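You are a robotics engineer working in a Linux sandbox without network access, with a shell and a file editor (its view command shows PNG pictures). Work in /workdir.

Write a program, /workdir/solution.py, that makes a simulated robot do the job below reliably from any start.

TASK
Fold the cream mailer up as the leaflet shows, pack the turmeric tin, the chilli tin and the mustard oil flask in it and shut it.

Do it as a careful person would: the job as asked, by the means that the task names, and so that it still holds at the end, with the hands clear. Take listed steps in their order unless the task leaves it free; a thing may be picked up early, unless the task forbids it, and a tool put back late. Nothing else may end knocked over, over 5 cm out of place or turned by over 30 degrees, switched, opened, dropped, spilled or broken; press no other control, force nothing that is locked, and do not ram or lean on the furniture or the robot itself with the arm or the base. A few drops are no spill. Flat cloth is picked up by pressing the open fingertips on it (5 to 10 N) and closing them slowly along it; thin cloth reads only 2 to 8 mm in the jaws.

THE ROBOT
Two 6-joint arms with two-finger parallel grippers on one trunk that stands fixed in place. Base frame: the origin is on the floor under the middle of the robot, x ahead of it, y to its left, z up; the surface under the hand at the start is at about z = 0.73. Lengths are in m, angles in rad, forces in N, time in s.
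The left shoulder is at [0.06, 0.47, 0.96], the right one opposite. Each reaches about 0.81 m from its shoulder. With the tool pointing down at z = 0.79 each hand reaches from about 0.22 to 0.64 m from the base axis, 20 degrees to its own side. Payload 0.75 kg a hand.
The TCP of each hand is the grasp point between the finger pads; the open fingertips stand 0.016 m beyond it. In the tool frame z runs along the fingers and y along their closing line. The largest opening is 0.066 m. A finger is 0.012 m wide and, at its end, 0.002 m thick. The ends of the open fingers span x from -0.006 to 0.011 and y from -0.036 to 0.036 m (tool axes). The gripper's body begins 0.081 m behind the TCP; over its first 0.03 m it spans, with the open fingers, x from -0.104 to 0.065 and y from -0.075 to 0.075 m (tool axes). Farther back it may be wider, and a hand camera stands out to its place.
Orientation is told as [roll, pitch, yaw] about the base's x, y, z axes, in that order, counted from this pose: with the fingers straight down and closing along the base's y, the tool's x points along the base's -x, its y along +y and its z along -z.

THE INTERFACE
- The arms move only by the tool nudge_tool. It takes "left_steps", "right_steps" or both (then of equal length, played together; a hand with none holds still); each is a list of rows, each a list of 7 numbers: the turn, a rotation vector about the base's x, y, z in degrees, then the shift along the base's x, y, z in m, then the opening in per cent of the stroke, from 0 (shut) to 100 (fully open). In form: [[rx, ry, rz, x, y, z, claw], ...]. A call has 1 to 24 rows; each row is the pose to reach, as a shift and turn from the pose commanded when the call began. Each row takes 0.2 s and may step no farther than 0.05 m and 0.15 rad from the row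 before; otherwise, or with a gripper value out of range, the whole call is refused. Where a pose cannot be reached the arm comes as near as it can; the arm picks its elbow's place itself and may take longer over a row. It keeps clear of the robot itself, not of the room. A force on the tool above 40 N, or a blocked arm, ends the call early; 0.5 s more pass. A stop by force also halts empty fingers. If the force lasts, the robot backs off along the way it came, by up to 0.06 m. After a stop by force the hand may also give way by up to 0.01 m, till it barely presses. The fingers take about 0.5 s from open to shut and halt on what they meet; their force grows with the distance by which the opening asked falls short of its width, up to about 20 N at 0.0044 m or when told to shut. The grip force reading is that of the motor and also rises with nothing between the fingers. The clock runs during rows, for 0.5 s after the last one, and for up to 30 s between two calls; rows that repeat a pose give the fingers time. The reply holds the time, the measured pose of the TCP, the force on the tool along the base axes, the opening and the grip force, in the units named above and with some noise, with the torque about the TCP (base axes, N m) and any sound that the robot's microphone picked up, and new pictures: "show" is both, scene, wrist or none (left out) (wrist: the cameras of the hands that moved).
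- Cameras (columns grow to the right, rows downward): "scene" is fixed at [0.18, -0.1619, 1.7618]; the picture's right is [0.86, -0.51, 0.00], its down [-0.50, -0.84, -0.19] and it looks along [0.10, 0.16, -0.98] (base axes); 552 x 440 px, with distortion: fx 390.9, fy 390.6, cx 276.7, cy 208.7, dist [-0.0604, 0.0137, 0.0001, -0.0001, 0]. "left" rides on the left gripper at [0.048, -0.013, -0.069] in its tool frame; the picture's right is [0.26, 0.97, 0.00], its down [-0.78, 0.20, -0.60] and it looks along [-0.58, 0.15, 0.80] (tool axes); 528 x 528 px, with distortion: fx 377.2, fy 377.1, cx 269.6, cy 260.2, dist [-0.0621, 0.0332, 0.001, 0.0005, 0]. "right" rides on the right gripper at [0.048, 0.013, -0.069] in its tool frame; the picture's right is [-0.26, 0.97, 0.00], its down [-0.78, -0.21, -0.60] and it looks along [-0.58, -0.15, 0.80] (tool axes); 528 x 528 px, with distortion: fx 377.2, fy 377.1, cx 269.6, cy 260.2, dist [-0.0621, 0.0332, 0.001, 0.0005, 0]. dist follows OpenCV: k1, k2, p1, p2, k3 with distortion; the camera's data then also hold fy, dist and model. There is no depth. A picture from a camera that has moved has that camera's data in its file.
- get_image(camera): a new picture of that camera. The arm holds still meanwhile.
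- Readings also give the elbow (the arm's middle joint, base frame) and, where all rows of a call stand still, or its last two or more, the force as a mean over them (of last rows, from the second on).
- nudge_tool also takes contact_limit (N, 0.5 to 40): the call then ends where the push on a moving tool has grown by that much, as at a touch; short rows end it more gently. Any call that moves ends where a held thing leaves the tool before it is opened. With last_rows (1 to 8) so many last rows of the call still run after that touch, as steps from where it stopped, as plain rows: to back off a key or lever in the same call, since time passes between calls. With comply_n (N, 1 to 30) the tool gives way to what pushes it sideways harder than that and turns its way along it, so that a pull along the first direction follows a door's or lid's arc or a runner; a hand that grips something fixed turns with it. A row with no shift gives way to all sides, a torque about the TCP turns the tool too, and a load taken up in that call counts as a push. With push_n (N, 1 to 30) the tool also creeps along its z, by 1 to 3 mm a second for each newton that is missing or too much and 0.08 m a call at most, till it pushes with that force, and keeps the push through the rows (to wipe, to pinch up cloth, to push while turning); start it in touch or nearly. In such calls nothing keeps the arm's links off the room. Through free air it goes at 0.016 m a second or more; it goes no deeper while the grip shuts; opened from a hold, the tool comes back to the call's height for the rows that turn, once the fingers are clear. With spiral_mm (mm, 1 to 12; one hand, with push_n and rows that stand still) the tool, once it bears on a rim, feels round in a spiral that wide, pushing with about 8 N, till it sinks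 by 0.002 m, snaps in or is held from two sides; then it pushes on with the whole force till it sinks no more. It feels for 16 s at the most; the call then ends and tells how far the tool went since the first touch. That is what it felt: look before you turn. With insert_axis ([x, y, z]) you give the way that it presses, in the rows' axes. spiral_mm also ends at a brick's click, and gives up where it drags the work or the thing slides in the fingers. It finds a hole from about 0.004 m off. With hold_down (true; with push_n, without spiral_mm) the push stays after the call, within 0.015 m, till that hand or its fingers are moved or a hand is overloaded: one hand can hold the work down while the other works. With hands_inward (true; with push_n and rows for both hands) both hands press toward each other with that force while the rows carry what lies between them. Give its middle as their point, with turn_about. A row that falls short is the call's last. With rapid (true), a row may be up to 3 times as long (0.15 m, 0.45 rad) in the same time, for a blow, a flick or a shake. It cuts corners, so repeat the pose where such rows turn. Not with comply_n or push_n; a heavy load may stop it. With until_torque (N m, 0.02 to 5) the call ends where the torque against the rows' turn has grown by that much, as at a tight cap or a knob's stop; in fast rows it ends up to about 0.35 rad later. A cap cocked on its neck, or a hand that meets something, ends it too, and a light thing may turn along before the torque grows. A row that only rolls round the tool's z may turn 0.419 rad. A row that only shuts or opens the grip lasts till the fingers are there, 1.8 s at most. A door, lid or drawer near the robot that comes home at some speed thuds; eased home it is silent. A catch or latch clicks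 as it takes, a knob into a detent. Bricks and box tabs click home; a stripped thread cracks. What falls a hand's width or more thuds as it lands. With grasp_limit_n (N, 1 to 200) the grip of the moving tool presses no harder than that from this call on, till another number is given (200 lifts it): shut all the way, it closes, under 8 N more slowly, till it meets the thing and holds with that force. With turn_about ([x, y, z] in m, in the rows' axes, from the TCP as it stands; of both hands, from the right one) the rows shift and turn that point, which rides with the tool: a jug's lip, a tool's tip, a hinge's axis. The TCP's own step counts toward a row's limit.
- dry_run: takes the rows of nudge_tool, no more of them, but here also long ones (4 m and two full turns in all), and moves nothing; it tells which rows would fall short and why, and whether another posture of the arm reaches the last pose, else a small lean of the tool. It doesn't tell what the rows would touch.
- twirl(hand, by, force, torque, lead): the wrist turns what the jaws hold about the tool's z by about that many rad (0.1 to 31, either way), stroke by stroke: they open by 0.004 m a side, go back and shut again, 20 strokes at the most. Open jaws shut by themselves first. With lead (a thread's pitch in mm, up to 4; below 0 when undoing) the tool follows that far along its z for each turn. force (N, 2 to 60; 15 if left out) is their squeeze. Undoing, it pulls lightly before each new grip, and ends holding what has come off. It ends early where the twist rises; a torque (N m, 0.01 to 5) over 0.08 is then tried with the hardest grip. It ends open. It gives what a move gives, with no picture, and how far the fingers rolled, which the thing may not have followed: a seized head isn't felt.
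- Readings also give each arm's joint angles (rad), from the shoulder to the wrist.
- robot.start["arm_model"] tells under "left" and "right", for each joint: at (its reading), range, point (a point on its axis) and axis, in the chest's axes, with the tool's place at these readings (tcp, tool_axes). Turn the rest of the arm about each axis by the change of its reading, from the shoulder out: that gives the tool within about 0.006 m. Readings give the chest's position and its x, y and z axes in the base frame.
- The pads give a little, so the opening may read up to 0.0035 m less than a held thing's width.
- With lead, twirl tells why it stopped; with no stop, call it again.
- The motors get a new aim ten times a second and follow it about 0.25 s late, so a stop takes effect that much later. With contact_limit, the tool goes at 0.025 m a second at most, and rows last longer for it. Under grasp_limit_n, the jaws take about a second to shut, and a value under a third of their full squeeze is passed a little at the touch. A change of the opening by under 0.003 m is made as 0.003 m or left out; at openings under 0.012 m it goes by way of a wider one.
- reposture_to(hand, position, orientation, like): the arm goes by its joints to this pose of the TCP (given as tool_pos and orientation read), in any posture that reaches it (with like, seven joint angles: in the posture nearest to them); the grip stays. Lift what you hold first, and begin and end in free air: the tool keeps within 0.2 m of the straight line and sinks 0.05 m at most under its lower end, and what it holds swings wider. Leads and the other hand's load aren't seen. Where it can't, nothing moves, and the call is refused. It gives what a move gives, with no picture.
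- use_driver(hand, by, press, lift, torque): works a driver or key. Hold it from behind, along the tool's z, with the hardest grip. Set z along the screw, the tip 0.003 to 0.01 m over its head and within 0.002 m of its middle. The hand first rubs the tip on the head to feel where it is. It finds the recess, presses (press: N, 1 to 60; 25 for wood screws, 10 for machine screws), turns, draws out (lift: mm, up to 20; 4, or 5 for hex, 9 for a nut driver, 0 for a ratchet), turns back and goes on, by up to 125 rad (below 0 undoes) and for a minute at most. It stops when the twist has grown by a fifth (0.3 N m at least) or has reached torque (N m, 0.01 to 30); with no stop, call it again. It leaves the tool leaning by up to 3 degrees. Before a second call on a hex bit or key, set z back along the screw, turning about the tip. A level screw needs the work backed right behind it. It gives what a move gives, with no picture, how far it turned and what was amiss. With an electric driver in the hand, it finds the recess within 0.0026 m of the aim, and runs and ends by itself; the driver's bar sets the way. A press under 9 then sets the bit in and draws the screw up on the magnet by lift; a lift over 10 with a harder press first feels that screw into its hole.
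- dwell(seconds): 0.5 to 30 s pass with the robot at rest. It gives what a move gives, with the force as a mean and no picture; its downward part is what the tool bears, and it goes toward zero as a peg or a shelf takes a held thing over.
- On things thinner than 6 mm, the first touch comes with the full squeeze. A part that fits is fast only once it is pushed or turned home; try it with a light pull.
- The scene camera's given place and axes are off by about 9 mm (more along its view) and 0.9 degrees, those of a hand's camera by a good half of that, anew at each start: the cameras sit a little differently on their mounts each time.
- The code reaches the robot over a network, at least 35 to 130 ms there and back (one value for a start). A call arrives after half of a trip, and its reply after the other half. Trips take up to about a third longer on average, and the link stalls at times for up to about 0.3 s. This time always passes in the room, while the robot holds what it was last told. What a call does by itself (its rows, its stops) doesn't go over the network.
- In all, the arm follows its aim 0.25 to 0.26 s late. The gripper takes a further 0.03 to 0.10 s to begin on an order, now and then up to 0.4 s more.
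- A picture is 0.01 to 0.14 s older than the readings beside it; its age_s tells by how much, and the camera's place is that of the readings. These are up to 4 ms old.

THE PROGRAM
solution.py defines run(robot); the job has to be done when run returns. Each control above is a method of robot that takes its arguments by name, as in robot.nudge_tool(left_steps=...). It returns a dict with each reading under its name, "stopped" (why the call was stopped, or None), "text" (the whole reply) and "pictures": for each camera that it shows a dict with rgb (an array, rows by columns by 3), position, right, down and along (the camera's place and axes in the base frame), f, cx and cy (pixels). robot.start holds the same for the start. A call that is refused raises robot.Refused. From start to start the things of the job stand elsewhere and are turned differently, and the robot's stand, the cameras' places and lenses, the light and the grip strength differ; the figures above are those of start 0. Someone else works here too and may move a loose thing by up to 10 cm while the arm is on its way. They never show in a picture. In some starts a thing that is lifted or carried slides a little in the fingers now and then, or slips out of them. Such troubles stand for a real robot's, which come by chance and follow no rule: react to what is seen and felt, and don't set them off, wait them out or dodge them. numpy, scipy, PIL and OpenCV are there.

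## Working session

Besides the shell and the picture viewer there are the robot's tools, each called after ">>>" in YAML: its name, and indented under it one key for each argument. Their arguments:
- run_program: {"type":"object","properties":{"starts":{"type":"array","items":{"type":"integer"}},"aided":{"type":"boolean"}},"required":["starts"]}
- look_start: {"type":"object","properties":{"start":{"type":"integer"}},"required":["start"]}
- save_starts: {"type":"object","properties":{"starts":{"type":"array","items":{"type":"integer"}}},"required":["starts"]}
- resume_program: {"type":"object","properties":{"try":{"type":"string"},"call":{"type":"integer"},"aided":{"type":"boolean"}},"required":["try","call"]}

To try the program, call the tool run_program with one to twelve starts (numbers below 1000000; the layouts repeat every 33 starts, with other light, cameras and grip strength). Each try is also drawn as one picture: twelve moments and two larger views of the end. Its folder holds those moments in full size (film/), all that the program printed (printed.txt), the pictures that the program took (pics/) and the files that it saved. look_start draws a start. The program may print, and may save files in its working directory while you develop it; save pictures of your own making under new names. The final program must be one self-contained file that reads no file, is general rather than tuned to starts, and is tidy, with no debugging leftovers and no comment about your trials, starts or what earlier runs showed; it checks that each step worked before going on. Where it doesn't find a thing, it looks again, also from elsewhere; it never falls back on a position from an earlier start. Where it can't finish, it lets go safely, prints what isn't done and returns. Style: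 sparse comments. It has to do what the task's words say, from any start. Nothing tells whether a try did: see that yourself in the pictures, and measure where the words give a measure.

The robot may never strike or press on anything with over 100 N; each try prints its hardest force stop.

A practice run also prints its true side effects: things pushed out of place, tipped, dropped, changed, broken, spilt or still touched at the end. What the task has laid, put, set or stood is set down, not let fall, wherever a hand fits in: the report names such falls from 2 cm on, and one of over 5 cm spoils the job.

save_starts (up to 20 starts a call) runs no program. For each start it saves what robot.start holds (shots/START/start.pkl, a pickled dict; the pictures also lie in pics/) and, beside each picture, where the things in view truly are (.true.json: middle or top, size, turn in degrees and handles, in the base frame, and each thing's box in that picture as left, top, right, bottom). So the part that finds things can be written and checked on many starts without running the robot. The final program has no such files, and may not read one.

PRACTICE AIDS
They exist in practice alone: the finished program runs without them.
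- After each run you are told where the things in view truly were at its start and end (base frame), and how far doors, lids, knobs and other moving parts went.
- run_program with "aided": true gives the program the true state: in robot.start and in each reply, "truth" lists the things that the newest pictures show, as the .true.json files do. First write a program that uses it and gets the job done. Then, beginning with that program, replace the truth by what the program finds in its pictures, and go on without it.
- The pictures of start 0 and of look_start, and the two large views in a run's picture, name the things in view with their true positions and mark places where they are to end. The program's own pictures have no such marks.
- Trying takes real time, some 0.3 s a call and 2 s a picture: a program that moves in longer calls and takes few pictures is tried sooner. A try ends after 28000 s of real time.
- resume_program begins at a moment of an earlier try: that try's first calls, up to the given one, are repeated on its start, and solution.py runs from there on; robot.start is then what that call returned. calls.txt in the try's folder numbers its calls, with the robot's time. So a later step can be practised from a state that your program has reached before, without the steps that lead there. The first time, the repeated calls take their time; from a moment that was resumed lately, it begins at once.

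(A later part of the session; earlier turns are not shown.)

>>> run_program:
  starts: [61222,72602,72605,72614,72621,72603,72606,72608,72611,72620,72629,72632]

```text
start 61222: the program ran to its end; ended at 821 s after 320 calls; force stops 0; side effects: none; picture: runs/096_start61222/film.png
truly, at the start (base frame, m): cream mailer middle [0.398, -0.02, 0.743], turned -90.0 degrees; turmeric tin middle [0.463, 0.267, 0.755], turned -93.0 degrees; cream mailer inside top [0.402, -0.02, 0.744], turned -90.0 degrees; chilli tin middle [0.616, 0.228, 0.755], turned 73.0 degrees; mustard oil flask middle [0.43, -0.362, 0.752], turned 120.0 degrees; cream mailer right inner wall middle [0.398, -0.193, 0.743], turned to -0.0 degrees (shut 90.0, open 0.0); cream mailer right wall top middle [0.398, -0.165, 0.743], turned to -0.0 degrees (shut 90.0, open 0.0); cream mailer right outer wall middle [0.398, -0.137, 0.743], turned to 0.0 degrees (shut 90.0, open 0.0); cream mailer right front ear middle [0.323, -0.13, 0.743], turned to -0.0 degrees (shut 90.0, open 0.0); cream mailer right back ear middle [0.473, -0.13, 0.743], turned to 0.0 degrees (shut 90.0, open 0.0); cream mailer front wall middle [0.321, -0.02, 0.743], turned to 0.0 degrees (shut 90.0, open 0.0); cream mailer right lid wing middle [0.552, -0.122, 0.743], turned to 0.0 degrees (shut 90.0, open 0.0); cream mailer back wall middle [0.475, -0.02, 0.743], turned to -0.0 degrees (shut 90.0, open 0.0); blue styling board middle [0.463, -0.02, 0.736], turned -90.0 degrees; cream mailer left front ear middle [0.323, 0.09, 0.743], turned to -0.0 degrees (shut 90.0, open 0.0); cream mailer left inner wall middle [0.398, 0.153, 0.743], turned to -0.0 degrees (shut 90.0, open 0.0)
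truly, at the end (base frame, m): cream mailer right wall top middle [0.341, -0.109, 0.795], turned to 95.7 degrees (shut 90.0, open 0.0); cream mailer left wall top middle [0.328, 0.068, 0.795], turned to 96.3 degrees (shut 90.0, open 0.0); cream mailer right outer wall middle [0.341, -0.111, 0.769], turned to 89.5 degrees (shut 90.0, open 0.0); cream mailer right lid wing middle [0.339, -0.102, 0.774], turned to 91.1 degrees (shut 90.0, open 0.0); cream mailer right inner wall middle [0.34, -0.106, 0.769], turned to 83.5 degrees (shut 90.0, open 0.0); cream mailer left outer wall middle [0.328, 0.07, 0.769], turned to 89.5 degrees (shut 90.0, open 0.0); cream mailer left lid wing middle [0.327, 0.061, 0.774], turned to 92.8 degrees (shut 90.0, open 0.0); cream mailer left inner wall middle [0.328, 0.065, 0.769], turned to 82.8 degrees (shut 90.0, open 0.0); cream mailer lid middle [0.334, -0.02, 0.793], turned to 90.9 degrees (shut 90.0, open 0.0); cream mailer front wall middle [0.283, -0.024, 0.769], turned to 89.0 degrees (shut 90.0, open 0.0); cream mailer tuck flap middle [0.285, -0.024, 0.768], turned to 88.6 degrees (shut 90.0, open 0.0); cream mailer back wall middle [0.384, -0.017, 0.769], turned to 91.5 degrees (shut 90.0, open 0.0); blue styling board middle [0.463, -0.02, 0.736], turned -90.0 degrees
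truly, parts that move: cream mailer right inner wall turns from 90 (shut) to 0 (open) degrees: -0 at the start, -0 to 107.2 on the way, 83.5 at the end; cream mailer right wall top turns from 90 (shut) to 0 (open) degrees: -0 at the start, -0 to 97.7 on the way, 95.7 at the end; cream mailer right outer wall turns from 90 (shut) to 0 (open) degrees: 0 at the start, 0 to 91 on the way, 89.5 at the end; cream mailer right front ear turns from 90 (shut) to 0 (open) degrees: -0 at the start, -22.1 to 161.2 on the way, 89.4 at the end; cream mailer right back ear turns from 90 (shut) to 0 (open) degrees: 0 at the start, -1.1 to 166.1 on the way, 89.4 at the end; cream mailer front wall turns from 90 (shut) to 0 (open) degrees: 0 at the start, 0 to 147.1 on the way, 89 at the end; cream mailer right lid wing turns from 90 (shut) to 0 (open) degrees: 0 at the start, -11.4 to 167.8 on the way, 91.1 at the end; cream mailer back wall turns from 90 (shut) to 0 (open) degrees: -0 at the start, -0 to 143 on the way, 91.5 at the end
The mailer is folded, packed and shut.

start 72602: the program ran to its end; ended at 927 s after 356 calls; force stops 0; side effects: none; picture: runs/096_start72602/film.png
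truly, at the start (base frame, m): cream mailer middle [0.398, -0.12, 0.743], turned -90.0 degrees; turmeric tin middle [0.434, 0.138, 0.755], turned -146.0 degrees; cream mailer inside top [0.402, -0.12, 0.744], turned -90.0 degrees; chilli tin middle [0.636, 0.179, 0.755], turned 109.0 degrees; mustard oil flask middle [0.446, -0.383, 0.752], turned -20.0 degrees; cream mailer right inner wall middle [0.398, -0.293, 0.743], turned to -0.0 degrees (shut 90.0, open 0.0); cream mailer right wall top middle [0.398, -0.265, 0.743], turned to -0.0 degrees (shut 90.0, open 0.0); cream mailer right outer wall middle [0.398, -0.237, 0.743], turned to 0.0 degrees (shut 90.0, open 0.0); cream mailer right back ear middle [0.473, -0.23, 0.743], turned to 0.0 degrees (shut 90.0, open 0.0); cream mailer left inner wall middle [0.398, 0.053, 0.743], turned to -0.0 degrees (shut 90.0, open 0.0); cream mailer left wall top middle [0.398, 0.025, 0.743], turned to -0.0 degrees (shut 90.0, open 0.0); cream mailer right front ear middle [0.323, -0.23, 0.743], turned to -0.0 degrees (shut 90.0, open 0.0); cream mailer left front ear middle [0.323, -0.01, 0.743], turned to -0.0 degrees (shut 90.0, open 0.0); cream mailer left outer wall middle [0.398, -0.003, 0.743], turned to 0.0 degrees (shut 90.0, open 0.0); cream mailer right lid wing middle [0.552, -0.222, 0.743], turned to 0.0 degrees (shut 90.0, open 0.0); cream mailer left back ear middle [0.473, -0.01, 0.743], turned to 0.0 degrees (shut 90.0, open 0.0)
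truly, at the end (base frame, m): cream mailer right wall top middle [0.346, -0.113, 0.795], turned to 97.0 degrees (shut 90.0, open 0.0); cream mailer left wall top middle [0.339, 0.065, 0.795], turned to 96.8 degrees (shut 90.0, open 0.0); cream mailer right outer wall middle [0.346, -0.115, 0.769], turned to 89.5 degrees (shut 90.0, open 0.0); cream mailer right lid wing middle [0.345, -0.105, 0.774], turned to 93.3 degrees (shut 90.0, open 0.0); cream mailer right inner wall middle [0.346, -0.11, 0.769], turned to 82.1 degrees (shut 90.0, open 0.0); cream mailer left outer wall middle [0.339, 0.067, 0.769], turned to 89.5 degrees (shut 90.0, open 0.0); cream mailer left lid wing middle [0.338, 0.058, 0.774], turned to 92.5 degrees (shut 90.0, open 0.0); cream mailer left inner wall middle [0.339, 0.062, 0.769], turned to 82.3 degrees (shut 90.0, open 0.0); cream mailer lid middle [0.342, -0.024, 0.793], turned to 90.8 degrees (shut 90.0, open 0.0); cream mailer front wall middle [0.291, -0.026, 0.769], turned to 89.0 degrees (shut 90.0, open 0.0); cream mailer tuck flap middle [0.293, -0.026, 0.768], turned to 88.8 degrees (shut 90.0, open 0.0); blue styling board middle [0.463, -0.12, 0.736], turned -90.0 degrees; cream mailer back wall middle [0.393, -0.022, 0.769], turned to 91.5 degrees (shut 90.0, open 0.0); red towel middle [0.621, 0.378, 0.755], its own corners [[0.714, 0.306, 0.731], [0.607, 0.398, 0.731], [0.571, 0.312, 0.731], [0.702, 0.422, 0.731]], 21% lying open
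truly, parts that move: cream mailer right inner wall turns from 90 (shut) to 0 (open) degrees: -0 at the start, -0 to 107 on the way, 82.1 at the end; cream mailer right wall top turns from 90 (shut) to 0 (open) degrees: -0 at the start, -0 to 97.8 on the way, 97 at the end; cream mailer right outer wall turns from 90 (shut) to 0 (open) degrees: 0 at the start, 0 to 90.8 on the way, 89.5 at the end; cream mailer right back ear turns from 90 (shut) to 0 (open) degrees: 0 at the start, -1 to 167.4 on the way, 89.4 at the end; cream mailer left inner wall turns from 90 (shut) to 0 (open) degrees: -0 at the start, -0.5 to 106.2 on the way, 82.3 at the end; cream mailer left wall top turns from 90 (shut) to 0 (open) degrees: -0 at the start, -1.5 to 102.6 on the way, 96.8 at the end; cream mailer right front ear turns from 90 (shut) to 0 (open) degrees: -0 at the start, -25.7 to 162.3 on the way, 89.4 at the end; cream mailer left front ear turns from 90 (shut) to 0 (open) degrees: -0 at the start, -25.7 to 162.1 on the way, 89.4 at the end
The mailer is folded, packed and shut.

start 72605: the program ran to its end; ended at 939 s after 363 calls; force stops 0; side effects: none; picture: runs/096_start72605/film.png
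truly, at the start (base frame, m): cream mailer middle [0.348, -0.12, 0.743], turned -90.0 degrees; turmeric tin middle [0.362, 0.224, 0.755], turned 162.0 degrees; cream mailer inside top [0.352, -0.12, 0.744], turned -90.0 degrees; chilli tin middle [0.478, 0.059, 0.755], turned 13.0 degrees; mustard oil flask middle [0.427, -0.501, 0.752], turned 145.0 degrees; cream mailer right back ear middle [0.423, -0.23, 0.743], turned to 0.0 degrees (shut 90.0, open 0.0); cream mailer right outer wall middle [0.348, -0.237, 0.743], turned to 0.0 degrees (shut 90.0, open 0.0); cream mailer right wall top middle [0.348, -0.265, 0.743], turned to -0.0 degrees (shut 90.0, open 0.0); cream mailer right inner wall middle [0.348, -0.293, 0.743], turned to -0.0 degrees (shut 90.0, open 0.0); cream mailer right front ear middle [0.273, -0.23, 0.743], turned to -0.0 degrees (shut 90.0, open 0.0); cream mailer right lid wing middle [0.502, -0.222, 0.743], turned to 0.0 degrees (shut 90.0, open 0.0); cream mailer back wall middle [0.425, -0.12, 0.743], turned to -0.0 degrees (shut 90.0, open 0.0); blue styling board middle [0.413, -0.12, 0.736], turned -90.0 degrees; cream mailer lid middle [0.501, -0.12, 0.743], turned to -0.0 degrees (shut 90.0, open 0.0); cream mailer front wall middle [0.271, -0.12, 0.743], turned to 0.0 degrees (shut 90.0, open 0.0); cream mailer tuck flap middle [0.574, -0.12, 0.743], turned to -0.0 degrees (shut 90.0, open 0.0)
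truly, at the end (base frame, m): cream mailer left wall top middle [0.336, 0.075, 0.795], turned to 96.7 degrees (shut 90.0, open 0.0); cream mailer right wall top middle [0.339, -0.102, 0.795], turned to 95.2 degrees (shut 90.0, open 0.0); cream mailer left outer wall middle [0.336, 0.077, 0.769], turned to 89.5 degrees (shut 90.0, open 0.0); cream mailer left lid wing middle [0.335, 0.068, 0.774], turned to 93.1 degrees (shut 90.0, open 0.0); cream mailer left inner wall middle [0.336, 0.072, 0.769], turned to 82.4 degrees (shut 90.0, open 0.0); cream mailer right outer wall middle [0.339, -0.105, 0.769], turned to 89.5 degrees (shut 90.0, open 0.0); cream mailer right lid wing middle [0.338, -0.095, 0.774], turned to 92.4 degrees (shut 90.0, open 0.0); cream mailer right inner wall middle [0.339, -0.099, 0.769], turned to 84.0 degrees (shut 90.0, open 0.0); blue styling board middle [0.413, -0.12, 0.736], turned -90.0 degrees; cream mailer lid middle [0.337, -0.014, 0.793], turned to 90.8 degrees (shut 90.0, open 0.0); cream mailer back wall middle [0.388, -0.013, 0.769], turned to 91.5 degrees (shut 90.0, open 0.0); cream mailer tuck flap middle [0.288, -0.014, 0.768], turned to 88.8 degrees (shut 90.0, open 0.0); cream mailer front wall middle [0.286, -0.014, 0.769], turned to 89.0 degrees (shut 90.0, open 0.0); red towel middle [0.571, 0.378, 0.755], its own corners [[0.664, 0.306, 0.731], [0.557, 0.398, 0.731], [0.521, 0.312, 0.731], [0.652, 0.422, 0.731]], 21% lying open
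truly, parts that move: cream mailer right back ear turns from 90 (shut) to 0 (open) degrees: 0 at the start, -1 to 164.8 on the way, 89.5 at the end; cream mailer right outer wall turns from 90 (shut) to 0 (open) degrees: 0 at the start, 0 to 90.7 on the way, 89.5 at the end; cream mailer right wall top turns from 90 (shut) to 0 (open) degrees: -0 at the start, -0.6 to 96.9 on the way, 95.2 at the end; cream mailer right inner wall turns from 90 (shut) to 0 (open) degrees: -0 at the start, -0.6 to 106.5 on the way, 84 at the end; cream mailer right front ear turns from 90 (shut) to 0 (open) degrees: -0 at the start, -24.9 to 161.8 on the way, 89.4 at the end; cream mailer right lid wing turns from 90 (shut) to 0 (open) degrees: 0 at the start, -8.6 to 172 on the way, 92.4 at the end; cream mailer back wall turns from 90 (shut) to 0 (open) degrees: -0 at the start, -0 to 143.7 on the way, 91.5 at the end; cream mailer lid turns from 90 (shut) to 0 (open) degrees: -0 at the start, -2.7 to 90.9 on the way, 90.8 at the end
The mailer is folded, packed and shut.

start 72614: the program ran to its end; ended at 879 s after 333 calls; force stops 0; side effects: none; picture: runs/096_start72614/film.png
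truly, at the start (base frame, m): cream mailer middle [0.398, -0.12, 0.743], turned -90.0 degrees; turmeric tin middle [0.417, 0.192, 0.755], turned 101.0 degrees; cream mailer inside top [0.402, -0.12, 0.744], turned -90.0 degrees; chilli tin middle [0.571, 0.042, 0.755], turned -20.0 degrees; mustard oil flask middle [0.432, -0.386, 0.752], turned 90.0 degrees; cream mailer right inner wall middle [0.398, -0.293, 0.743], turned to -0.0 degrees (shut 90.0, open 0.0); cream mailer right wall top middle [0.398, -0.265, 0.743], turned to -0.0 degrees (shut 90.0, open 0.0); cream mailer right outer wall middle [0.398, -0.237, 0.743], turned to 0.0 degrees (shut 90.0, open 0.0); cream mailer right back ear middle [0.473, -0.23, 0.743], turned to 0.0 degrees (shut 90.0, open 0.0); cream mailer right front ear middle [0.323, -0.23, 0.743], turned to -0.0 degrees (shut 90.0, open 0.0); cream mailer left front ear middle [0.323, -0.01, 0.743], turned to -0.0 degrees (shut 90.0, open 0.0); cream mailer right lid wing middle [0.552, -0.222, 0.743], turned to 0.0 degrees (shut 90.0, open 0.0); cream mailer left inner wall middle [0.398, 0.053, 0.743], turned to -0.0 degrees (shut 90.0, open 0.0); cream mailer left wall top middle [0.398, 0.025, 0.743], turned to -0.0 degrees (shut 90.0, open 0.0); cream mailer left outer wall middle [0.398, -0.003, 0.743], turned to 0.0 degrees (shut 90.0, open 0.0); cream mailer back wall middle [0.475, -0.12, 0.743], turned to -0.0 degrees (shut 90.0, open 0.0)
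truly, at the end (base frame, m): cream mailer right wall top middle [0.344, -0.111, 0.795], turned to 97.0 degrees (shut 90.0, open 0.0); cream mailer left wall top middle [0.342, 0.067, 0.795], turned to 96.6 degrees (shut 90.0, open 0.0); cream mailer right outer wall middle [0.344, -0.113, 0.769], turned to 89.5 degrees (shut 90.0, open 0.0); cream mailer right lid wing middle [0.343, -0.103, 0.774], turned to 93.3 degrees (shut 90.0, open 0.0); cream mailer right inner wall middle [0.344, -0.108, 0.769], turned to 82.2 degrees (shut 90.0, open 0.0); cream mailer left outer wall middle [0.342, 0.069, 0.769], turned to 89.5 degrees (shut 90.0, open 0.0); cream mailer left lid wing middle [0.341, 0.059, 0.774], turned to 93.1 degrees (shut 90.0, open 0.0); cream mailer left inner wall middle [0.342, 0.064, 0.769], turned to 82.6 degrees (shut 90.0, open 0.0); cream mailer lid middle [0.343, -0.022, 0.793], turned to 90.8 degrees (shut 90.0, open 0.0); blue styling board middle [0.463, -0.12, 0.736], turned -90.0 degrees; cream mailer front wall middle [0.292, -0.023, 0.769], turned to 89.0 degrees (shut 90.0, open 0.0); cream mailer tuck flap middle [0.294, -0.023, 0.768], turned to 88.8 degrees (shut 90.0, open 0.0); cream mailer back wall middle [0.393, -0.021, 0.769], turned to 91.4 degrees (shut 90.0, open 0.0); red towel middle [0.621, 0.378, 0.755], its own corners [[0.714, 0.306, 0.731], [0.607, 0.398, 0.731], [0.571, 0.312, 0.731], [0.702, 0.422, 0.731]], 21% lying open
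truly, parts that move: cream mailer right inner wall turns from 90 (shut) to 0 (open) degrees: -0 at the start, -0 to 108.1 on the way, 82.2 at the end; cream mailer right wall top turns from 90 (shut) to 0 (open) degrees: -0 at the start, -0 to 97.7 on the way, 97 at the end; cream mailer right outer wall turns from 90 (shut) to 0 (open) degrees: 0 at the start, 0 to 90.7 on the way, 89.5 at the end; cream mailer right back ear turns from 90 (shut) to 0 (open) degrees: 0 at the start, -1.1 to 166.6 on the way, 89.5 at the end; cream mailer right front ear turns from 90 (shut) to 0 (open) degrees: -0 at the start, -24.3 to 166.7 on the way, 89.4 at the end; cream mailer left front ear turns from 90 (shut) to 0 (open) degrees: -0 at the start, -24.3 to 161.2 on the way, 89.4 at the end; cream mailer right lid wing turns from 90 (shut) to 0 (open) degrees: 0 at the start, -6.7 to 166 on the way, 93.3 at the end; cream mailer left inner wall turns from 90 (shut) to 0 (open) degrees: -0 at the start, -0.9 to 106.8 on the way, 82.6 at the end
The mailer is folded, packed and shut.

start 72621: the program ran to its end; ended at 848 s after 338 calls; force stops 0; side effects: none; picture: runs/096_start72621/film.png
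truly, at the start (base frame, m): cream mailer middle [0.348, -0.12, 0.743], turned -90.0 degrees; turmeric tin middle [0.395, 0.227, 0.755], turned -161.0 degrees; cream mailer inside top [0.352, -0.12, 0.744], turned -90.0 degrees; chilli tin middle [0.472, 0.128, 0.755], turned 18.0 degrees; mustard oil flask middle [0.46, -0.362, 0.752], turned 57.0 degrees; cream mailer left inner wall middle [0.348, 0.053, 0.743], turned to -0.0 degrees (shut 90.0, open 0.0); cream mailer left wall top middle [0.348, 0.025, 0.743], turned to -0.0 degrees (shut 90.0, open 0.0); cream mailer front wall middle [0.271, -0.12, 0.743], turned to 0.0 degrees (shut 90.0, open 0.0); cream mailer right outer wall middle [0.348, -0.237, 0.743], turned to 0.0 degrees (shut 90.0, open 0.0); cream mailer left outer wall middle [0.348, -0.003, 0.743], turned to 0.0 degrees (shut 90.0, open 0.0); cream mailer right front ear middle [0.273, -0.23, 0.743], turned to -0.0 degrees (shut 90.0, open 0.0); cream mailer right wall top middle [0.348, -0.265, 0.743], turned to -0.0 degrees (shut 90.0, open 0.0); cream mailer back wall middle [0.425, -0.12, 0.743], turned to -0.0 degrees (shut 90.0, open 0.0); cream mailer left back ear middle [0.423, -0.01, 0.743], turned to 0.0 degrees (shut 90.0, open 0.0); cream mailer left front ear middle [0.273, -0.01, 0.743], turned to -0.0 degrees (shut 90.0, open 0.0); blue styling board middle [0.413, -0.12, 0.736], turned -90.0 degrees
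truly, at the end (base frame, m): cream mailer left wall top middle [0.342, 0.076, 0.795], turned to 96.8 degrees (shut 90.0, open 0.0); cream mailer right wall top middle [0.342, -0.102, 0.795], turned to 88.8 degrees (shut 90.0, open 0.0); cream mailer left outer wall middle [0.342, 0.078, 0.769], turned to 89.5 degrees (shut 90.0, open 0.0); cream mailer left lid wing middle [0.341, 0.068, 0.774], turned to 92.7 degrees (shut 90.0, open 0.0); cream mailer right outer wall middle [0.342, -0.104, 0.769], turned to 89.5 degrees (shut 90.0, open 0.0); cream mailer left inner wall middle [0.342, 0.073, 0.769], turned to 82.4 degrees (shut 90.0, open 0.0); cream mailer right lid wing middle [0.341, -0.096, 0.774], turned to 90.3 degrees (shut 90.0, open 0.0); cream mailer right inner wall middle [0.342, -0.099, 0.77], turned to 90.4 degrees (shut 90.0, open 0.0); blue styling board middle [0.413, -0.12, 0.736], turned -90.0 degrees; cream mailer lid middle [0.342, -0.013, 0.793], turned to 90.8 degrees (shut 90.0, open 0.0); cream mailer back wall middle [0.392, -0.013, 0.769], turned to 91.5 degrees (shut 90.0, open 0.0); cream mailer tuck flap middle [0.293, -0.013, 0.768], turned to 88.8 degrees (shut 90.0, open 0.0); cream mailer front wall middle [0.291, -0.013, 0.769], turned to 89.0 degrees (shut 90.0, open 0.0); red towel middle [0.571, 0.378, 0.755], its own corners [[0.664, 0.306, 0.731], [0.557, 0.398, 0.731], [0.521, 0.312, 0.731], [0.652, 0.422, 0.731]], 21% lying open; mailer leaflet middle [0.747, -0.091, 0.863], turned -94.0 degrees
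truly, parts that move: cream mailer left inner wall turns from 90 (shut) to 0 (open) degrees: -0 at the start, -0 to 106.5 on the way, 82.4 at the end; cream mailer left wall top turns from 90 (shut) to 0 (open) degrees: -0 at the start, -1.3 to 103.1 on the way, 96.8 at the end; cream mailer front wall turns from 90 (shut) to 0 (open) degrees: 0 at the start, 0 to 147.8 on the way, 89 at the end; cream mailer right outer wall turns from 90 (shut) to 0 (open) degrees: 0 at the start, 0 to 90.6 on the way, 89.5 at the end; cream mailer left outer wall turns from 90 (shut) to 0 (open) degrees: 0 at the start, -1.4 to 90.5 on the way, 89.5 at the end; cream mailer right front ear turns from 90 (shut) to 0 (open) degrees: -0 at the start, -24.2 to 160.3 on the way, 89.4 at the end; cream mailer right wall top turns from 90 (shut) to 0 (open) degrees: -0 at the start, -0.6 to 89 on the way, 88.8 at the end; cream mailer back wall turns from 90 (shut) to 0 (open) degrees: -0 at the start, -0.1 to 144.2 on the way, 91.5 at the end
The mailer is folded, packed and shut.

start 72603: the program ran to its end; ended at 890 s after 349 calls; force stops 0; side effects: none; picture: runs/096_start72603/film.png
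truly, at the start (base frame, m): cream mailer middle [0.298, -0.07, 0.743], turned -90.0 degrees; turmeric tin middle [0.313, 0.175, 0.755], turned 8.0 degrees; cream mailer inside top [0.302, -0.07, 0.744], turned -90.0 degrees; chilli tin middle [0.412, 0.12, 0.755], turned 58.0 degrees; mustard oil flask middle [0.437, -0.322, 0.752], turned -148.0 degrees; cream mailer left wall top middle [0.298, 0.075, 0.743], turned to -0.0 degrees (shut 90.0, open 0.0); cream mailer left back ear middle [0.373, 0.041, 0.743], turned to 0.0 degrees (shut 90.0, open 0.0); cream mailer left inner wall middle [0.298, 0.103, 0.743], turned to -0.0 degrees (shut 90.0, open 0.0); cream mailer left outer wall middle [0.298, 0.047, 0.743], turned to 0.0 degrees (shut 90.0, open 0.0); cream mailer left lid wing middle [0.452, 0.032, 0.743], turned to 0.0 degrees (shut 90.0, open 0.0); cream mailer left front ear middle [0.223, 0.041, 0.743], turned to -0.0 degrees (shut 90.0, open 0.0); cream mailer back wall middle [0.375, -0.07, 0.743], turned to -0.0 degrees (shut 90.0, open 0.0); blue styling board middle [0.363, -0.07, 0.736], turned -90.0 degrees; cream mailer right inner wall middle [0.298, -0.243, 0.743], turned to -0.0 degrees (shut 90.0, open 0.0); cream mailer right wall top middle [0.298, -0.215, 0.743], turned to -0.0 degrees (shut 90.0, open 0.0); cream mailer right back ear middle [0.373, -0.18, 0.743], turned to 0.0 degrees (shut 90.0, open 0.0)
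truly, at the end (base frame, m): cream mailer right wall top middle [0.323, -0.11, 0.795], turned to 97.0 degrees (shut 90.0, open 0.0); cream mailer left wall top middle [0.329, 0.067, 0.795], turned to 96.3 degrees (shut 90.0, open 0.0); cream mailer right outer wall middle [0.323, -0.113, 0.769], turned to 89.5 degrees (shut 90.0, open 0.0); cream mailer right lid wing middle [0.322, -0.103, 0.774], turned to 93.4 degrees (shut 90.0, open 0.0); cream mailer right inner wall middle [0.323, -0.108, 0.769], turned to 82.2 degrees (shut 90.0, open 0.0); cream mailer left outer wall middle [0.329, 0.069, 0.769], turned to 89.5 degrees (shut 90.0, open 0.0); cream mailer left lid wing middle [0.328, 0.06, 0.774], turned to 92.4 degrees (shut 90.0, open 0.0); cream mailer left inner wall middle [0.329, 0.064, 0.769], turned to 82.8 degrees (shut 90.0, open 0.0); cream mailer lid middle [0.326, -0.022, 0.793], turned to 90.8 degrees (shut 90.0, open 0.0); blue styling board middle [0.363, -0.07, 0.736], turned -90.0 degrees; cream mailer back wall middle [0.376, -0.024, 0.769], turned to 91.5 degrees (shut 90.0, open 0.0); cream mailer tuck flap middle [0.276, -0.02, 0.768], turned to 88.8 degrees (shut 90.0, open 0.0); cream mailer front wall middle [0.274, -0.02, 0.769], turned to 89.0 degrees (shut 90.0, open 0.0); red towel middle [0.521, 0.428, 0.755], its own corners [[0.614, 0.356, 0.731], [0.507, 0.448, 0.731], [0.471, 0.362, 0.731], [0.601, 0.473, 0.731]], 21% lying open; mailer leaflet middle [0.688, -0.034, 0.863], turned -84.0 degrees
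truly, parts that move: cream mailer left wall top turns from 90 (shut) to 0 (open) degrees: -0 at the start, -1.5 to 102.9 on the way, 96.3 at the end; cream mailer left back ear turns from 90 (shut) to 0 (open) degrees: 0 at the start, -8.2 to 168.1 on the way, 89.5 at the end; cream mailer left inner wall turns from 90 (shut) to 0 (open) degrees: -0 at the start, -0 to 107.1 on the way, 82.8 at the end; cream mailer left outer wall turns from 90 (shut) to 0 (open) degrees: 0 at the start, -1.5 to 90.5 on the way, 89.5 at the end; cream mailer left lid wing turns from 90 (shut) to 0 (open) degrees: 0 at the start, 0 to 164.5 on the way, 92.4 at the end; cream mailer left front ear turns from 90 (shut) to 0 (open) degrees: -0 at the start, -27.7 to 164 on the way, 89.4 at the end; cream mailer back wall turns from 90 (shut) to 0 (open) degrees: -0 at the start, -0 to 144.5 on the way, 91.5 at the end; cream mailer right inner wall turns from 90 (shut) to 0 (open) degrees: -0 at the start, -0 to 107 on the way, 82.2 at the end
The mailer is folded, packed and shut.

start 72606: the program ran to its end; ended at 891 s after 352 calls; force stops 0; side effects: none; picture: runs/096_start72606/film.png
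truly, at the start (base frame, m): cream mailer middle [0.398, -0.02, 0.743], turned -90.0 degrees; turmeric tin middle [0.483, 0.236, 0.755], turned 112.0 degrees; cream mailer inside top [0.402, -0.02, 0.744], turned -90.0 degrees; chilli tin middle [0.591, 0.256, 0.755], turned -99.0 degrees; mustard oil flask middle [0.441, -0.3, 0.752], turned -21.0 degrees; cream mailer left front ear middle [0.323, 0.09, 0.743], turned to -0.0 degrees (shut 90.0, open 0.0); cream mailer left inner wall middle [0.398, 0.153, 0.743], turned to -0.0 degrees (shut 90.0, open 0.0); cream mailer left wall top middle [0.398, 0.125, 0.743], turned to -0.0 degrees (shut 90.0, open 0.0); cream mailer left outer wall middle [0.398, 0.097, 0.743], turned to 0.0 degrees (shut 90.0, open 0.0); cream mailer right front ear middle [0.323, -0.13, 0.743], turned to -0.0 degrees (shut 90.0, open 0.0); cream mailer left back ear middle [0.473, 0.09, 0.743], turned to 0.0 degrees (shut 90.0, open 0.0); cream mailer front wall middle [0.321, -0.02, 0.743], turned to 0.0 degrees (shut 90.0, open 0.0); cream mailer right outer wall middle [0.398, -0.137, 0.743], turned to 0.0 degrees (shut 90.0, open 0.0); cream mailer right wall top middle [0.398, -0.165, 0.743], turned to -0.0 degrees (shut 90.0, open 0.0); cream mailer right inner wall middle [0.398, -0.193, 0.743], turned to -0.0 degrees (shut 90.0, open 0.0); cream mailer back wall middle [0.475, -0.02, 0.743], turned to -0.0 degrees (shut 90.0, open 0.0)
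truly, at the end (base frame, m): cream mailer middle [0.339, -0.023, 0.743], turned -89.0 degrees; cream mailer inside top [0.343, -0.023, 0.744], turned -89.0 degrees; cream mailer right wall top middle [0.34, -0.112, 0.795], turned to 95.9 degrees (shut 90.0, open 0.0); cream mailer left wall top middle [0.338, 0.065, 0.795], turned to 96.1 degrees (shut 90.0, open 0.0); cream mailer right outer wall middle [0.34, -0.114, 0.769], turned to 89.5 degrees (shut 90.0, open 0.0); cream mailer right lid wing middle [0.339, -0.105, 0.774], turned to 93.5 degrees (shut 90.0, open 0.0); cream mailer right inner wall middle [0.34, -0.109, 0.769], turned to 83.3 degrees (shut 90.0, open 0.0); cream mailer left outer wall middle [0.338, 0.068, 0.769], turned to 89.5 degrees (shut 90.0, open 0.0); cream mailer left lid wing middle [0.337, 0.058, 0.774], turned to 92.6 degrees (shut 90.0, open 0.0); cream mailer left inner wall middle [0.338, 0.063, 0.769], turned to 83.1 degrees (shut 90.0, open 0.0); cream mailer lid middle [0.339, -0.023, 0.793], turned to 90.8 degrees (shut 90.0, open 0.0); cream mailer front wall middle [0.287, -0.024, 0.769], turned to 89.0 degrees (shut 90.0, open 0.0); cream mailer tuck flap middle [0.289, -0.024, 0.768], turned to 88.8 degrees (shut 90.0, open 0.0); cream mailer back wall middle [0.389, -0.023, 0.769], turned to 91.5 degrees (shut 90.0, open 0.0); blue styling board middle [0.463, -0.02, 0.736], turned -90.0 degrees
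truly, parts that move: cream mailer left front ear turns from 90 (shut) to 0 (open) degrees: -0 at the start, -27.7 to 161.1 on the way, 89.4 at the end; cream mailer left inner wall turns from 90 (shut) to 0 (open) degrees: -0 at the start, -0.3 to 107.1 on the way, 83.1 at the end; cream mailer left wall top turns from 90 (shut) to 0 (open) degrees: -0 at the start, -1.4 to 103 on the way, 96.1 at the end; cream mailer left outer wall turns from 90 (shut) to 0 (open) degrees: 0 at the start, -1.4 to 90.5 on the way, 89.5 at the end; cream mailer right front ear turns from 90 (shut) to 0 (open) degrees: -0 at the start, -27.7 to 161.2 on the way, 89.4 at the end; cream mailer left back ear turns from 90 (shut) to 0 (open) degrees: 0 at the start, -7.3 to 166.7 on the way, 89.5 at the end; cream mailer front wall turns from 90 (shut) to 0 (open) degrees: 0 at the start, 0 to 149.5 on the way, 89 at the end; cream mailer right outer wall turns from 90 (shut) to 0 (open) degrees: 0 at the start, 0 to 90.7 on the way, 89.5 at the end
pack the mustard oil flask: the mustard oil flask is not where it was
The mailer is folded, packed and shut.

start 72608: the program ran to its end; ended at 941 s after 378 calls; force stops 0; side effects: none; picture: runs/096_start72608/film.png
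truly, at the start (base frame, m): cream mailer middle [0.348, -0.07, 0.743], turned -90.0 degrees; turmeric tin middle [0.346, 0.185, 0.755], turned -146.0 degrees; cream mailer inside top [0.352, -0.07, 0.744], turned -90.0 degrees; chilli tin middle [0.49, 0.113, 0.755], turned -152.0 degrees; mustard oil flask middle [0.388, -0.37, 0.752], turned -95.0 degrees; cream mailer right inner wall middle [0.348, -0.243, 0.743], turned to -0.0 degrees (shut 90.0, open 0.0); cream mailer right back ear middle [0.423, -0.18, 0.743], turned to 0.0 degrees (shut 90.0, open 0.0); cream mailer right wall top middle [0.348, -0.215, 0.743], turned to -0.0 degrees (shut 90.0, open 0.0); cream mailer right lid wing middle [0.502, -0.172, 0.743], turned to 0.0 degrees (shut 90.0, open 0.0); cream mailer right outer wall middle [0.348, -0.187, 0.743], turned to 0.0 degrees (shut 90.0, open 0.0); cream mailer right front ear middle [0.273, -0.18, 0.743], turned to -0.0 degrees (shut 90.0, open 0.0); cream mailer back wall middle [0.425, -0.07, 0.743], turned to -0.0 degrees (shut 90.0, open 0.0); cream mailer left front ear middle [0.273, 0.04, 0.743], turned to -0.0 degrees (shut 90.0, open 0.0); cream mailer lid middle [0.501, -0.07, 0.743], turned to -0.0 degrees (shut 90.0, open 0.0); blue styling board middle [0.413, -0.07, 0.736], turned -90.0 degrees; cream mailer left wall top middle [0.348, 0.075, 0.743], turned to -0.0 degrees (shut 90.0, open 0.0)
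truly, at the end (base frame, m): cream mailer left wall top middle [0.33, 0.075, 0.795], turned to 96.7 degrees (shut 90.0, open 0.0); cream mailer right wall top middle [0.337, -0.102, 0.795], turned to 95.1 degrees (shut 90.0, open 0.0); cream mailer left outer wall middle [0.33, 0.077, 0.769], turned to 89.5 degrees (shut 90.0, open 0.0); cream mailer left lid wing middle [0.329, 0.068, 0.774], turned to 93.6 degrees (shut 90.0, open 0.0); cream mailer left inner wall middle [0.33, 0.072, 0.769], turned to 82.5 degrees (shut 90.0, open 0.0); cream mailer right outer wall middle [0.337, -0.104, 0.769], turned to 89.5 degrees (shut 90.0, open 0.0); cream mailer right lid wing middle [0.336, -0.095, 0.774], turned to 91.6 degrees (shut 90.0, open 0.0); cream mailer right inner wall middle [0.337, -0.099, 0.769], turned to 84.1 degrees (shut 90.0, open 0.0); cream mailer lid middle [0.333, -0.013, 0.793], turned to 90.8 degrees (shut 90.0, open 0.0); cream mailer back wall middle [0.384, -0.011, 0.769], turned to 91.5 degrees (shut 90.0, open 0.0); blue styling board middle [0.413, -0.07, 0.736], turned -90.0 degrees; cream mailer front wall middle [0.282, -0.016, 0.769], turned to 89.0 degrees (shut 90.0, open 0.0); cream mailer tuck flap middle [0.284, -0.015, 0.768], turned to 88.8 degrees (shut 90.0, open 0.0); red towel middle [0.571, 0.428, 0.755], its own corners [[0.664, 0.356, 0.731], [0.557, 0.448, 0.731], [0.521, 0.362, 0.731], [0.652, 0.472, 0.731]], 21% lying open; mailer leaflet middle [0.75, -0.127, 0.863], turned -83.0 degrees
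truly, parts that move: cream mailer right inner wall turns from 90 (shut) to 0 (open) degrees: -0 at the start, -0.8 to 108.2 on the way, 84.1 at the end; cream mailer right back ear turns from 90 (shut) to 0 (open) degrees: 0 at the start, -0.9 to 165.8 on the way, 89.5 at the end; cream mailer right wall top turns from 90 (shut) to 0 (open) degrees: -0 at the start, -0.7 to 96.8 on the way, 95.1 at the end; cream mailer right lid wing turns from 90 (shut) to 0 (open) degrees: 0 at the start, -6.9 to 163.5 on the way, 91.6 at the end; cream mailer right outer wall turns from 90 (shut) to 0 (open) degrees: 0 at the start, 0 to 90.9 on the way, 89.5 at the end; cream mailer right front ear turns from 90 (shut) to 0 (open) degrees: -0 at the start, -26.1 to 162.5 on the way, 89.4 at the end; cream mailer back wall turns from 90 (shut) to 0 (open) degrees: -0 at the start, -0 to 143.8 on the way, 91.5 at the end; cream mailer left front ear turns from 90 (shut) to 0 (open) degrees: -0 at the start, -26.1 to 164.7 on the way, 89.4 at the end
The mailer is folded, packed and shut.

start 72611: the program ran to its end; ended at 867 s after 353 calls; force stops 0; side effects: none; picture: runs/096_start72611/film.png
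truly, at the start (base frame, m): cream mailer middle [0.298, -0.02, 0.743], turned -90.0 degrees; turmeric tin middle [0.287, 0.242, 0.755], turned 150.0 degrees; cream mailer inside top [0.302, -0.02, 0.744], turned -90.0 degrees; chilli tin middle [0.461, 0.164, 0.755], turned 131.0 degrees; mustard oil flask middle [0.352, -0.388, 0.752], turned -15.0 degrees; cream mailer left back ear middle [0.373, 0.09, 0.743], turned to 0.0 degrees (shut 90.0, open 0.0); cream mailer left inner wall middle [0.298, 0.153, 0.743], turned to -0.0 degrees (shut 90.0, open 0.0); cream mailer left lid wing middle [0.452, 0.082, 0.743], turned to 0.0 degrees (shut 90.0, open 0.0); cream mailer left wall top middle [0.298, 0.125, 0.743], turned to -0.0 degrees (shut 90.0, open 0.0); cream mailer left outer wall middle [0.298, 0.097, 0.743], turned to 0.0 degrees (shut 90.0, open 0.0); cream mailer back wall middle [0.375, -0.02, 0.743], turned to -0.0 degrees (shut 90.0, open 0.0); cream mailer left front ear middle [0.223, 0.09, 0.743], turned to -0.0 degrees (shut 90.0, open 0.0); cream mailer lid middle [0.451, -0.02, 0.743], turned to -0.0 degrees (shut 90.0, open 0.0); blue styling board middle [0.363, -0.02, 0.736], turned -90.0 degrees; cream mailer tuck flap middle [0.524, -0.02, 0.743], turned to -0.0 degrees (shut 90.0, open 0.0); cream mailer front wall middle [0.221, -0.02, 0.743], turned to 0.0 degrees (shut 90.0, open 0.0)
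truly, at the end (base frame, m): cream mailer right wall top middle [0.341, -0.113, 0.795], turned to 96.4 degrees (shut 90.0, open 0.0); cream mailer left wall top middle [0.335, 0.065, 0.795], turned to 96.5 degrees (shut 90.0, open 0.0); cream mailer right outer wall middle [0.341, -0.115, 0.769], turned to 89.5 degrees (shut 90.0, open 0.0); cream mailer right lid wing middle [0.34, -0.105, 0.774], turned to 92.6 degrees (shut 90.0, open 0.0); cream mailer right inner wall middle [0.341, -0.11, 0.769], turned to 82.8 degrees (shut 90.0, open 0.0); cream mailer left outer wall middle [0.335, 0.067, 0.769], turned to 89.5 degrees (shut 90.0, open 0.0); cream mailer left lid wing middle [0.334, 0.057, 0.774], turned to 93.8 degrees (shut 90.0, open 0.0); cream mailer left inner wall middle [0.335, 0.062, 0.769], turned to 82.6 degrees (shut 90.0, open 0.0); cream mailer lid middle [0.338, -0.024, 0.793], turned to 90.9 degrees (shut 90.0, open 0.0); cream mailer front wall middle [0.287, -0.026, 0.769], turned to 89.0 degrees (shut 90.0, open 0.0); cream mailer tuck flap middle [0.289, -0.026, 0.768], turned to 88.6 degrees (shut 90.0, open 0.0); cream mailer back wall middle [0.388, -0.022, 0.769], turned to 91.5 degrees (shut 90.0, open 0.0); blue styling board middle [0.363, -0.02, 0.736], turned -90.0 degrees; red towel middle [0.521, 0.478, 0.755], its own corners [[0.614, 0.406, 0.731], [0.507, 0.498, 0.731], [0.471, 0.412, 0.731], [0.602, 0.522, 0.731]], 21% lying open; mailer leaflet middle [0.721, 0.021, 0.863], turned -101.0 degrees
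truly, parts that move: cream mailer left back ear turns from 90 (shut) to 0 (open) degrees: 0 at the start, -6.4 to 167.8 on the way, 89.5 at the end; cream mailer left inner wall turns from 90 (shut) to 0 (open) degrees: -0 at the start, -0 to 107.6 on the way, 82.6 at the end; cream mailer left lid wing turns from 90 (shut) to 0 (open) degrees: 0 at the start, 0 to 166.6 on the way, 93.8 at the end; cream mailer left wall top turns from 90 (shut) to 0 (open) degrees: -0 at the start, -1.4 to 102.8 on the way, 96.5 at the end; cream mailer left outer wall turns from 90 (shut) to 0 (open) degrees: 0 at the start, -1.5 to 90.5 on the way, 89.5 at the end; cream mailer back wall turns from 90 (shut) to 0 (open) degrees: -0 at the start, -0 to 143.4 on the way, 91.5 at the end; cream mailer left front ear turns from 90 (shut) to 0 (open) degrees: -0 at the start, -27.7 to 162.3 on the way, 89.4 at the end; cream mailer lid turns from 90 (shut) to 0 (open) degrees: -0 at the start, -1.9 to 90.9 on the way, 90.9 at the end
The mailer is folded, packed and shut.

start 72620: the program ran to its end; ended at 850 s after 325 calls; force stops 0; side effects: none; picture: runs/096_start72620/film.png
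truly, at the start (base frame, m): cream mailer middle [0.398, -0.02, 0.743], turned -90.0 degrees; turmeric tin middle [0.398, 0.351, 0.755], turned 139.0 degrees; cream mailer inside top [0.402, -0.02, 0.744], turned -90.0 degrees; chilli tin middle [0.577, 0.271, 0.755], turned -25.0 degrees; mustard oil flask middle [0.456, -0.32, 0.752], turned 46.0 degrees; cream mailer left inner wall middle [0.398, 0.153, 0.743], turned to -0.0 degrees (shut 90.0, open 0.0); cream mailer left wall top middle [0.398, 0.125, 0.743], turned to -0.0 degrees (shut 90.0, open 0.0); cream mailer left outer wall middle [0.398, 0.097, 0.743], turned to 0.0 degrees (shut 90.0, open 0.0); cream mailer left front ear middle [0.323, 0.09, 0.743], turned to -0.0 degrees (shut 90.0, open 0.0); cream mailer left back ear middle [0.473, 0.09, 0.743], turned to 0.0 degrees (shut 90.0, open 0.0); cream mailer right front ear middle [0.323, -0.13, 0.743], turned to -0.0 degrees (shut 90.0, open 0.0); cream mailer front wall middle [0.321, -0.02, 0.743], turned to 0.0 degrees (shut 90.0, open 0.0); cream mailer right outer wall middle [0.398, -0.137, 0.743], turned to 0.0 degrees (shut 90.0, open 0.0); cream mailer right wall top middle [0.398, -0.165, 0.743], turned to -0.0 degrees (shut 90.0, open 0.0); cream mailer left lid wing middle [0.552, 0.082, 0.743], turned to 0.0 degrees (shut 90.0, open 0.0); cream mailer right inner wall middle [0.398, -0.193, 0.743], turned to -0.0 degrees (shut 90.0, open 0.0)
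truly, at the end (base frame, m): cream mailer inside top [0.338, -0.007, 0.744], turned -89.0 degrees; cream mailer left wall top middle [0.332, 0.081, 0.795], turned to 96.7 degrees (shut 90.0, open 0.0); cream mailer right wall top middle [0.336, -0.096, 0.795], turned to 91.3 degrees (shut 90.0, open 0.0); cream mailer left outer wall middle [0.332, 0.083, 0.769], turned to 89.5 degrees (shut 90.0, open 0.0); cream mailer left lid wing middle [0.331, 0.074, 0.774], turned to 92.1 degrees (shut 90.0, open 0.0); cream mailer right outer wall middle [0.337, -0.099, 0.769], turned to 89.5 degrees (shut 90.0, open 0.0); cream mailer right lid wing middle [0.335, -0.089, 0.774], turned to 92.4 degrees (shut 90.0, open 0.0); cream mailer left inner wall middle [0.332, 0.078, 0.769], turned to 82.5 degrees (shut 90.0, open 0.0); cream mailer right inner wall middle [0.336, -0.093, 0.77], turned to 87.9 degrees (shut 90.0, open 0.0); cream mailer lid middle [0.334, -0.007, 0.793], turned to 90.8 degrees (shut 90.0, open 0.0); cream mailer back wall middle [0.385, -0.006, 0.769], turned to 91.5 degrees (shut 90.0, open 0.0); cream mailer tuck flap middle [0.285, -0.009, 0.768], turned to 88.8 degrees (shut 90.0, open 0.0); cream mailer front wall middle [0.283, -0.009, 0.769], turned to 89.0 degrees (shut 90.0, open 0.0); blue styling board middle [0.463, -0.02, 0.736], turned -90.0 degrees
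truly, parts that move: cream mailer left inner wall turns from 90 (shut) to 0 (open) degrees: -0 at the start, -0 to 108 on the way, 82.5 at the end; cream mailer left wall top turns from 90 (shut) to 0 (open) degrees: -0 at the start, -1.3 to 103.2 on the way, 96.7 at the end; cream mailer left outer wall turns from 90 (shut) to 0 (open) degrees: 0 at the start, -1.4 to 90.5 on the way, 89.5 at the end; cream mailer left front ear turns from 90 (shut) to 0 (open) degrees: -0 at the start, -26.3 to 161 on the way, 89.4 at the end; cream mailer left back ear turns from 90 (shut) to 0 (open) degrees: 0 at the start, -7.2 to 166 on the way, 89.5 at the end; cream mailer right front ear turns from 90 (shut) to 0 (open) degrees: -0 at the start, -26.3 to 160.6 on the way, 89.4 at the end; cream mailer front wall turns from 90 (shut) to 0 (open) degrees: 0 at the start, 0 to 148.5 on the way, 89 at the end; cream mailer right outer wall turns from 90 (shut) to 0 (open) degrees: 0 at the start, 0 to 90.6 on the way, 89.5 at the end
The mailer is folded, packed and shut.

start 72629: the program ran to its end; ended at 848 s after 336 calls; force stops 0; side effects: none; picture: runs/096_start72629/film.png
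truly, at the start (base frame, m): cream mailer middle [0.298, -0.07, 0.743], turned -90.0 degrees; turmeric tin middle [0.281, 0.173, 0.755], turned 113.0 degrees; cream mailer inside top [0.302, -0.07, 0.744], turned -90.0 degrees; chilli tin middle [0.421, 0.242, 0.755], turned 43.0 degrees; mustard oil flask middle [0.417, -0.298, 0.752], turned -99.0 degrees; cream mailer right back ear middle [0.373, -0.18, 0.743], turned to 0.0 degrees (shut 90.0, open 0.0); cream mailer right lid wing middle [0.452, -0.172, 0.743], turned to 0.0 degrees (shut 90.0, open 0.0); cream mailer back wall middle [0.375, -0.07, 0.743], turned to -0.0 degrees (shut 90.0, open 0.0); cream mailer right outer wall middle [0.298, -0.187, 0.743], turned to 0.0 degrees (shut 90.0, open 0.0); blue styling board middle [0.363, -0.07, 0.736], turned -90.0 degrees; cream mailer right wall top middle [0.298, -0.215, 0.743], turned to -0.0 degrees (shut 90.0, open 0.0); cream mailer lid middle [0.451, -0.07, 0.743], turned to -0.0 degrees (shut 90.0, open 0.0); cream mailer right inner wall middle [0.298, -0.243, 0.743], turned to -0.0 degrees (shut 90.0, open 0.0); cream mailer right front ear middle [0.223, -0.18, 0.743], turned to -0.0 degrees (shut 90.0, open 0.0); cream mailer tuck flap middle [0.524, -0.07, 0.743], turned to -0.0 degrees (shut 90.0, open 0.0); cream mailer left inner wall middle [0.298, 0.103, 0.743], turned to -0.0 degrees (shut 90.0, open 0.0)
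truly, at the end (base frame, m): cream mailer right wall top middle [0.333, -0.114, 0.795], turned to 97.0 degrees (shut 90.0, open 0.0); cream mailer left wall top middle [0.329, 0.064, 0.795], turned to 96.8 degrees (shut 90.0, open 0.0); cream mailer right outer wall middle [0.333, -0.116, 0.769], turned to 89.5 degrees (shut 90.0, open 0.0); cream mailer right lid wing middle [0.332, -0.107, 0.774], turned to 92.6 degrees (shut 90.0, open 0.0); cream mailer right inner wall middle [0.333, -0.111, 0.769], turned to 82.1 degrees (shut 90.0, open 0.0); cream mailer left outer wall middle [0.329, 0.066, 0.769], turned to 89.5 degrees (shut 90.0, open 0.0); cream mailer left lid wing middle [0.329, 0.056, 0.774], turned to 92.8 degrees (shut 90.0, open 0.0); cream mailer left inner wall middle [0.329, 0.061, 0.769], turned to 82.4 degrees (shut 90.0, open 0.0); cream mailer lid middle [0.331, -0.025, 0.793], turned to 90.8 degrees (shut 90.0, open 0.0); blue styling board middle [0.363, -0.07, 0.736], turned -90.0 degrees; cream mailer front wall middle [0.28, -0.026, 0.769], turned to 89.0 degrees (shut 90.0, open 0.0); cream mailer tuck flap middle [0.282, -0.026, 0.768], turned to 88.8 degrees (shut 90.0, open 0.0); cream mailer back wall middle [0.381, -0.024, 0.769], turned to 91.5 degrees (shut 90.0, open 0.0); red towel middle [0.521, 0.428, 0.755], its own corners [[0.614, 0.356, 0.731], [0.507, 0.448, 0.731], [0.471, 0.362, 0.731], [0.602, 0.472, 0.731]], 21% lying open; mailer leaflet middle [0.685, -0.115, 0.863], turned -91.0 degrees
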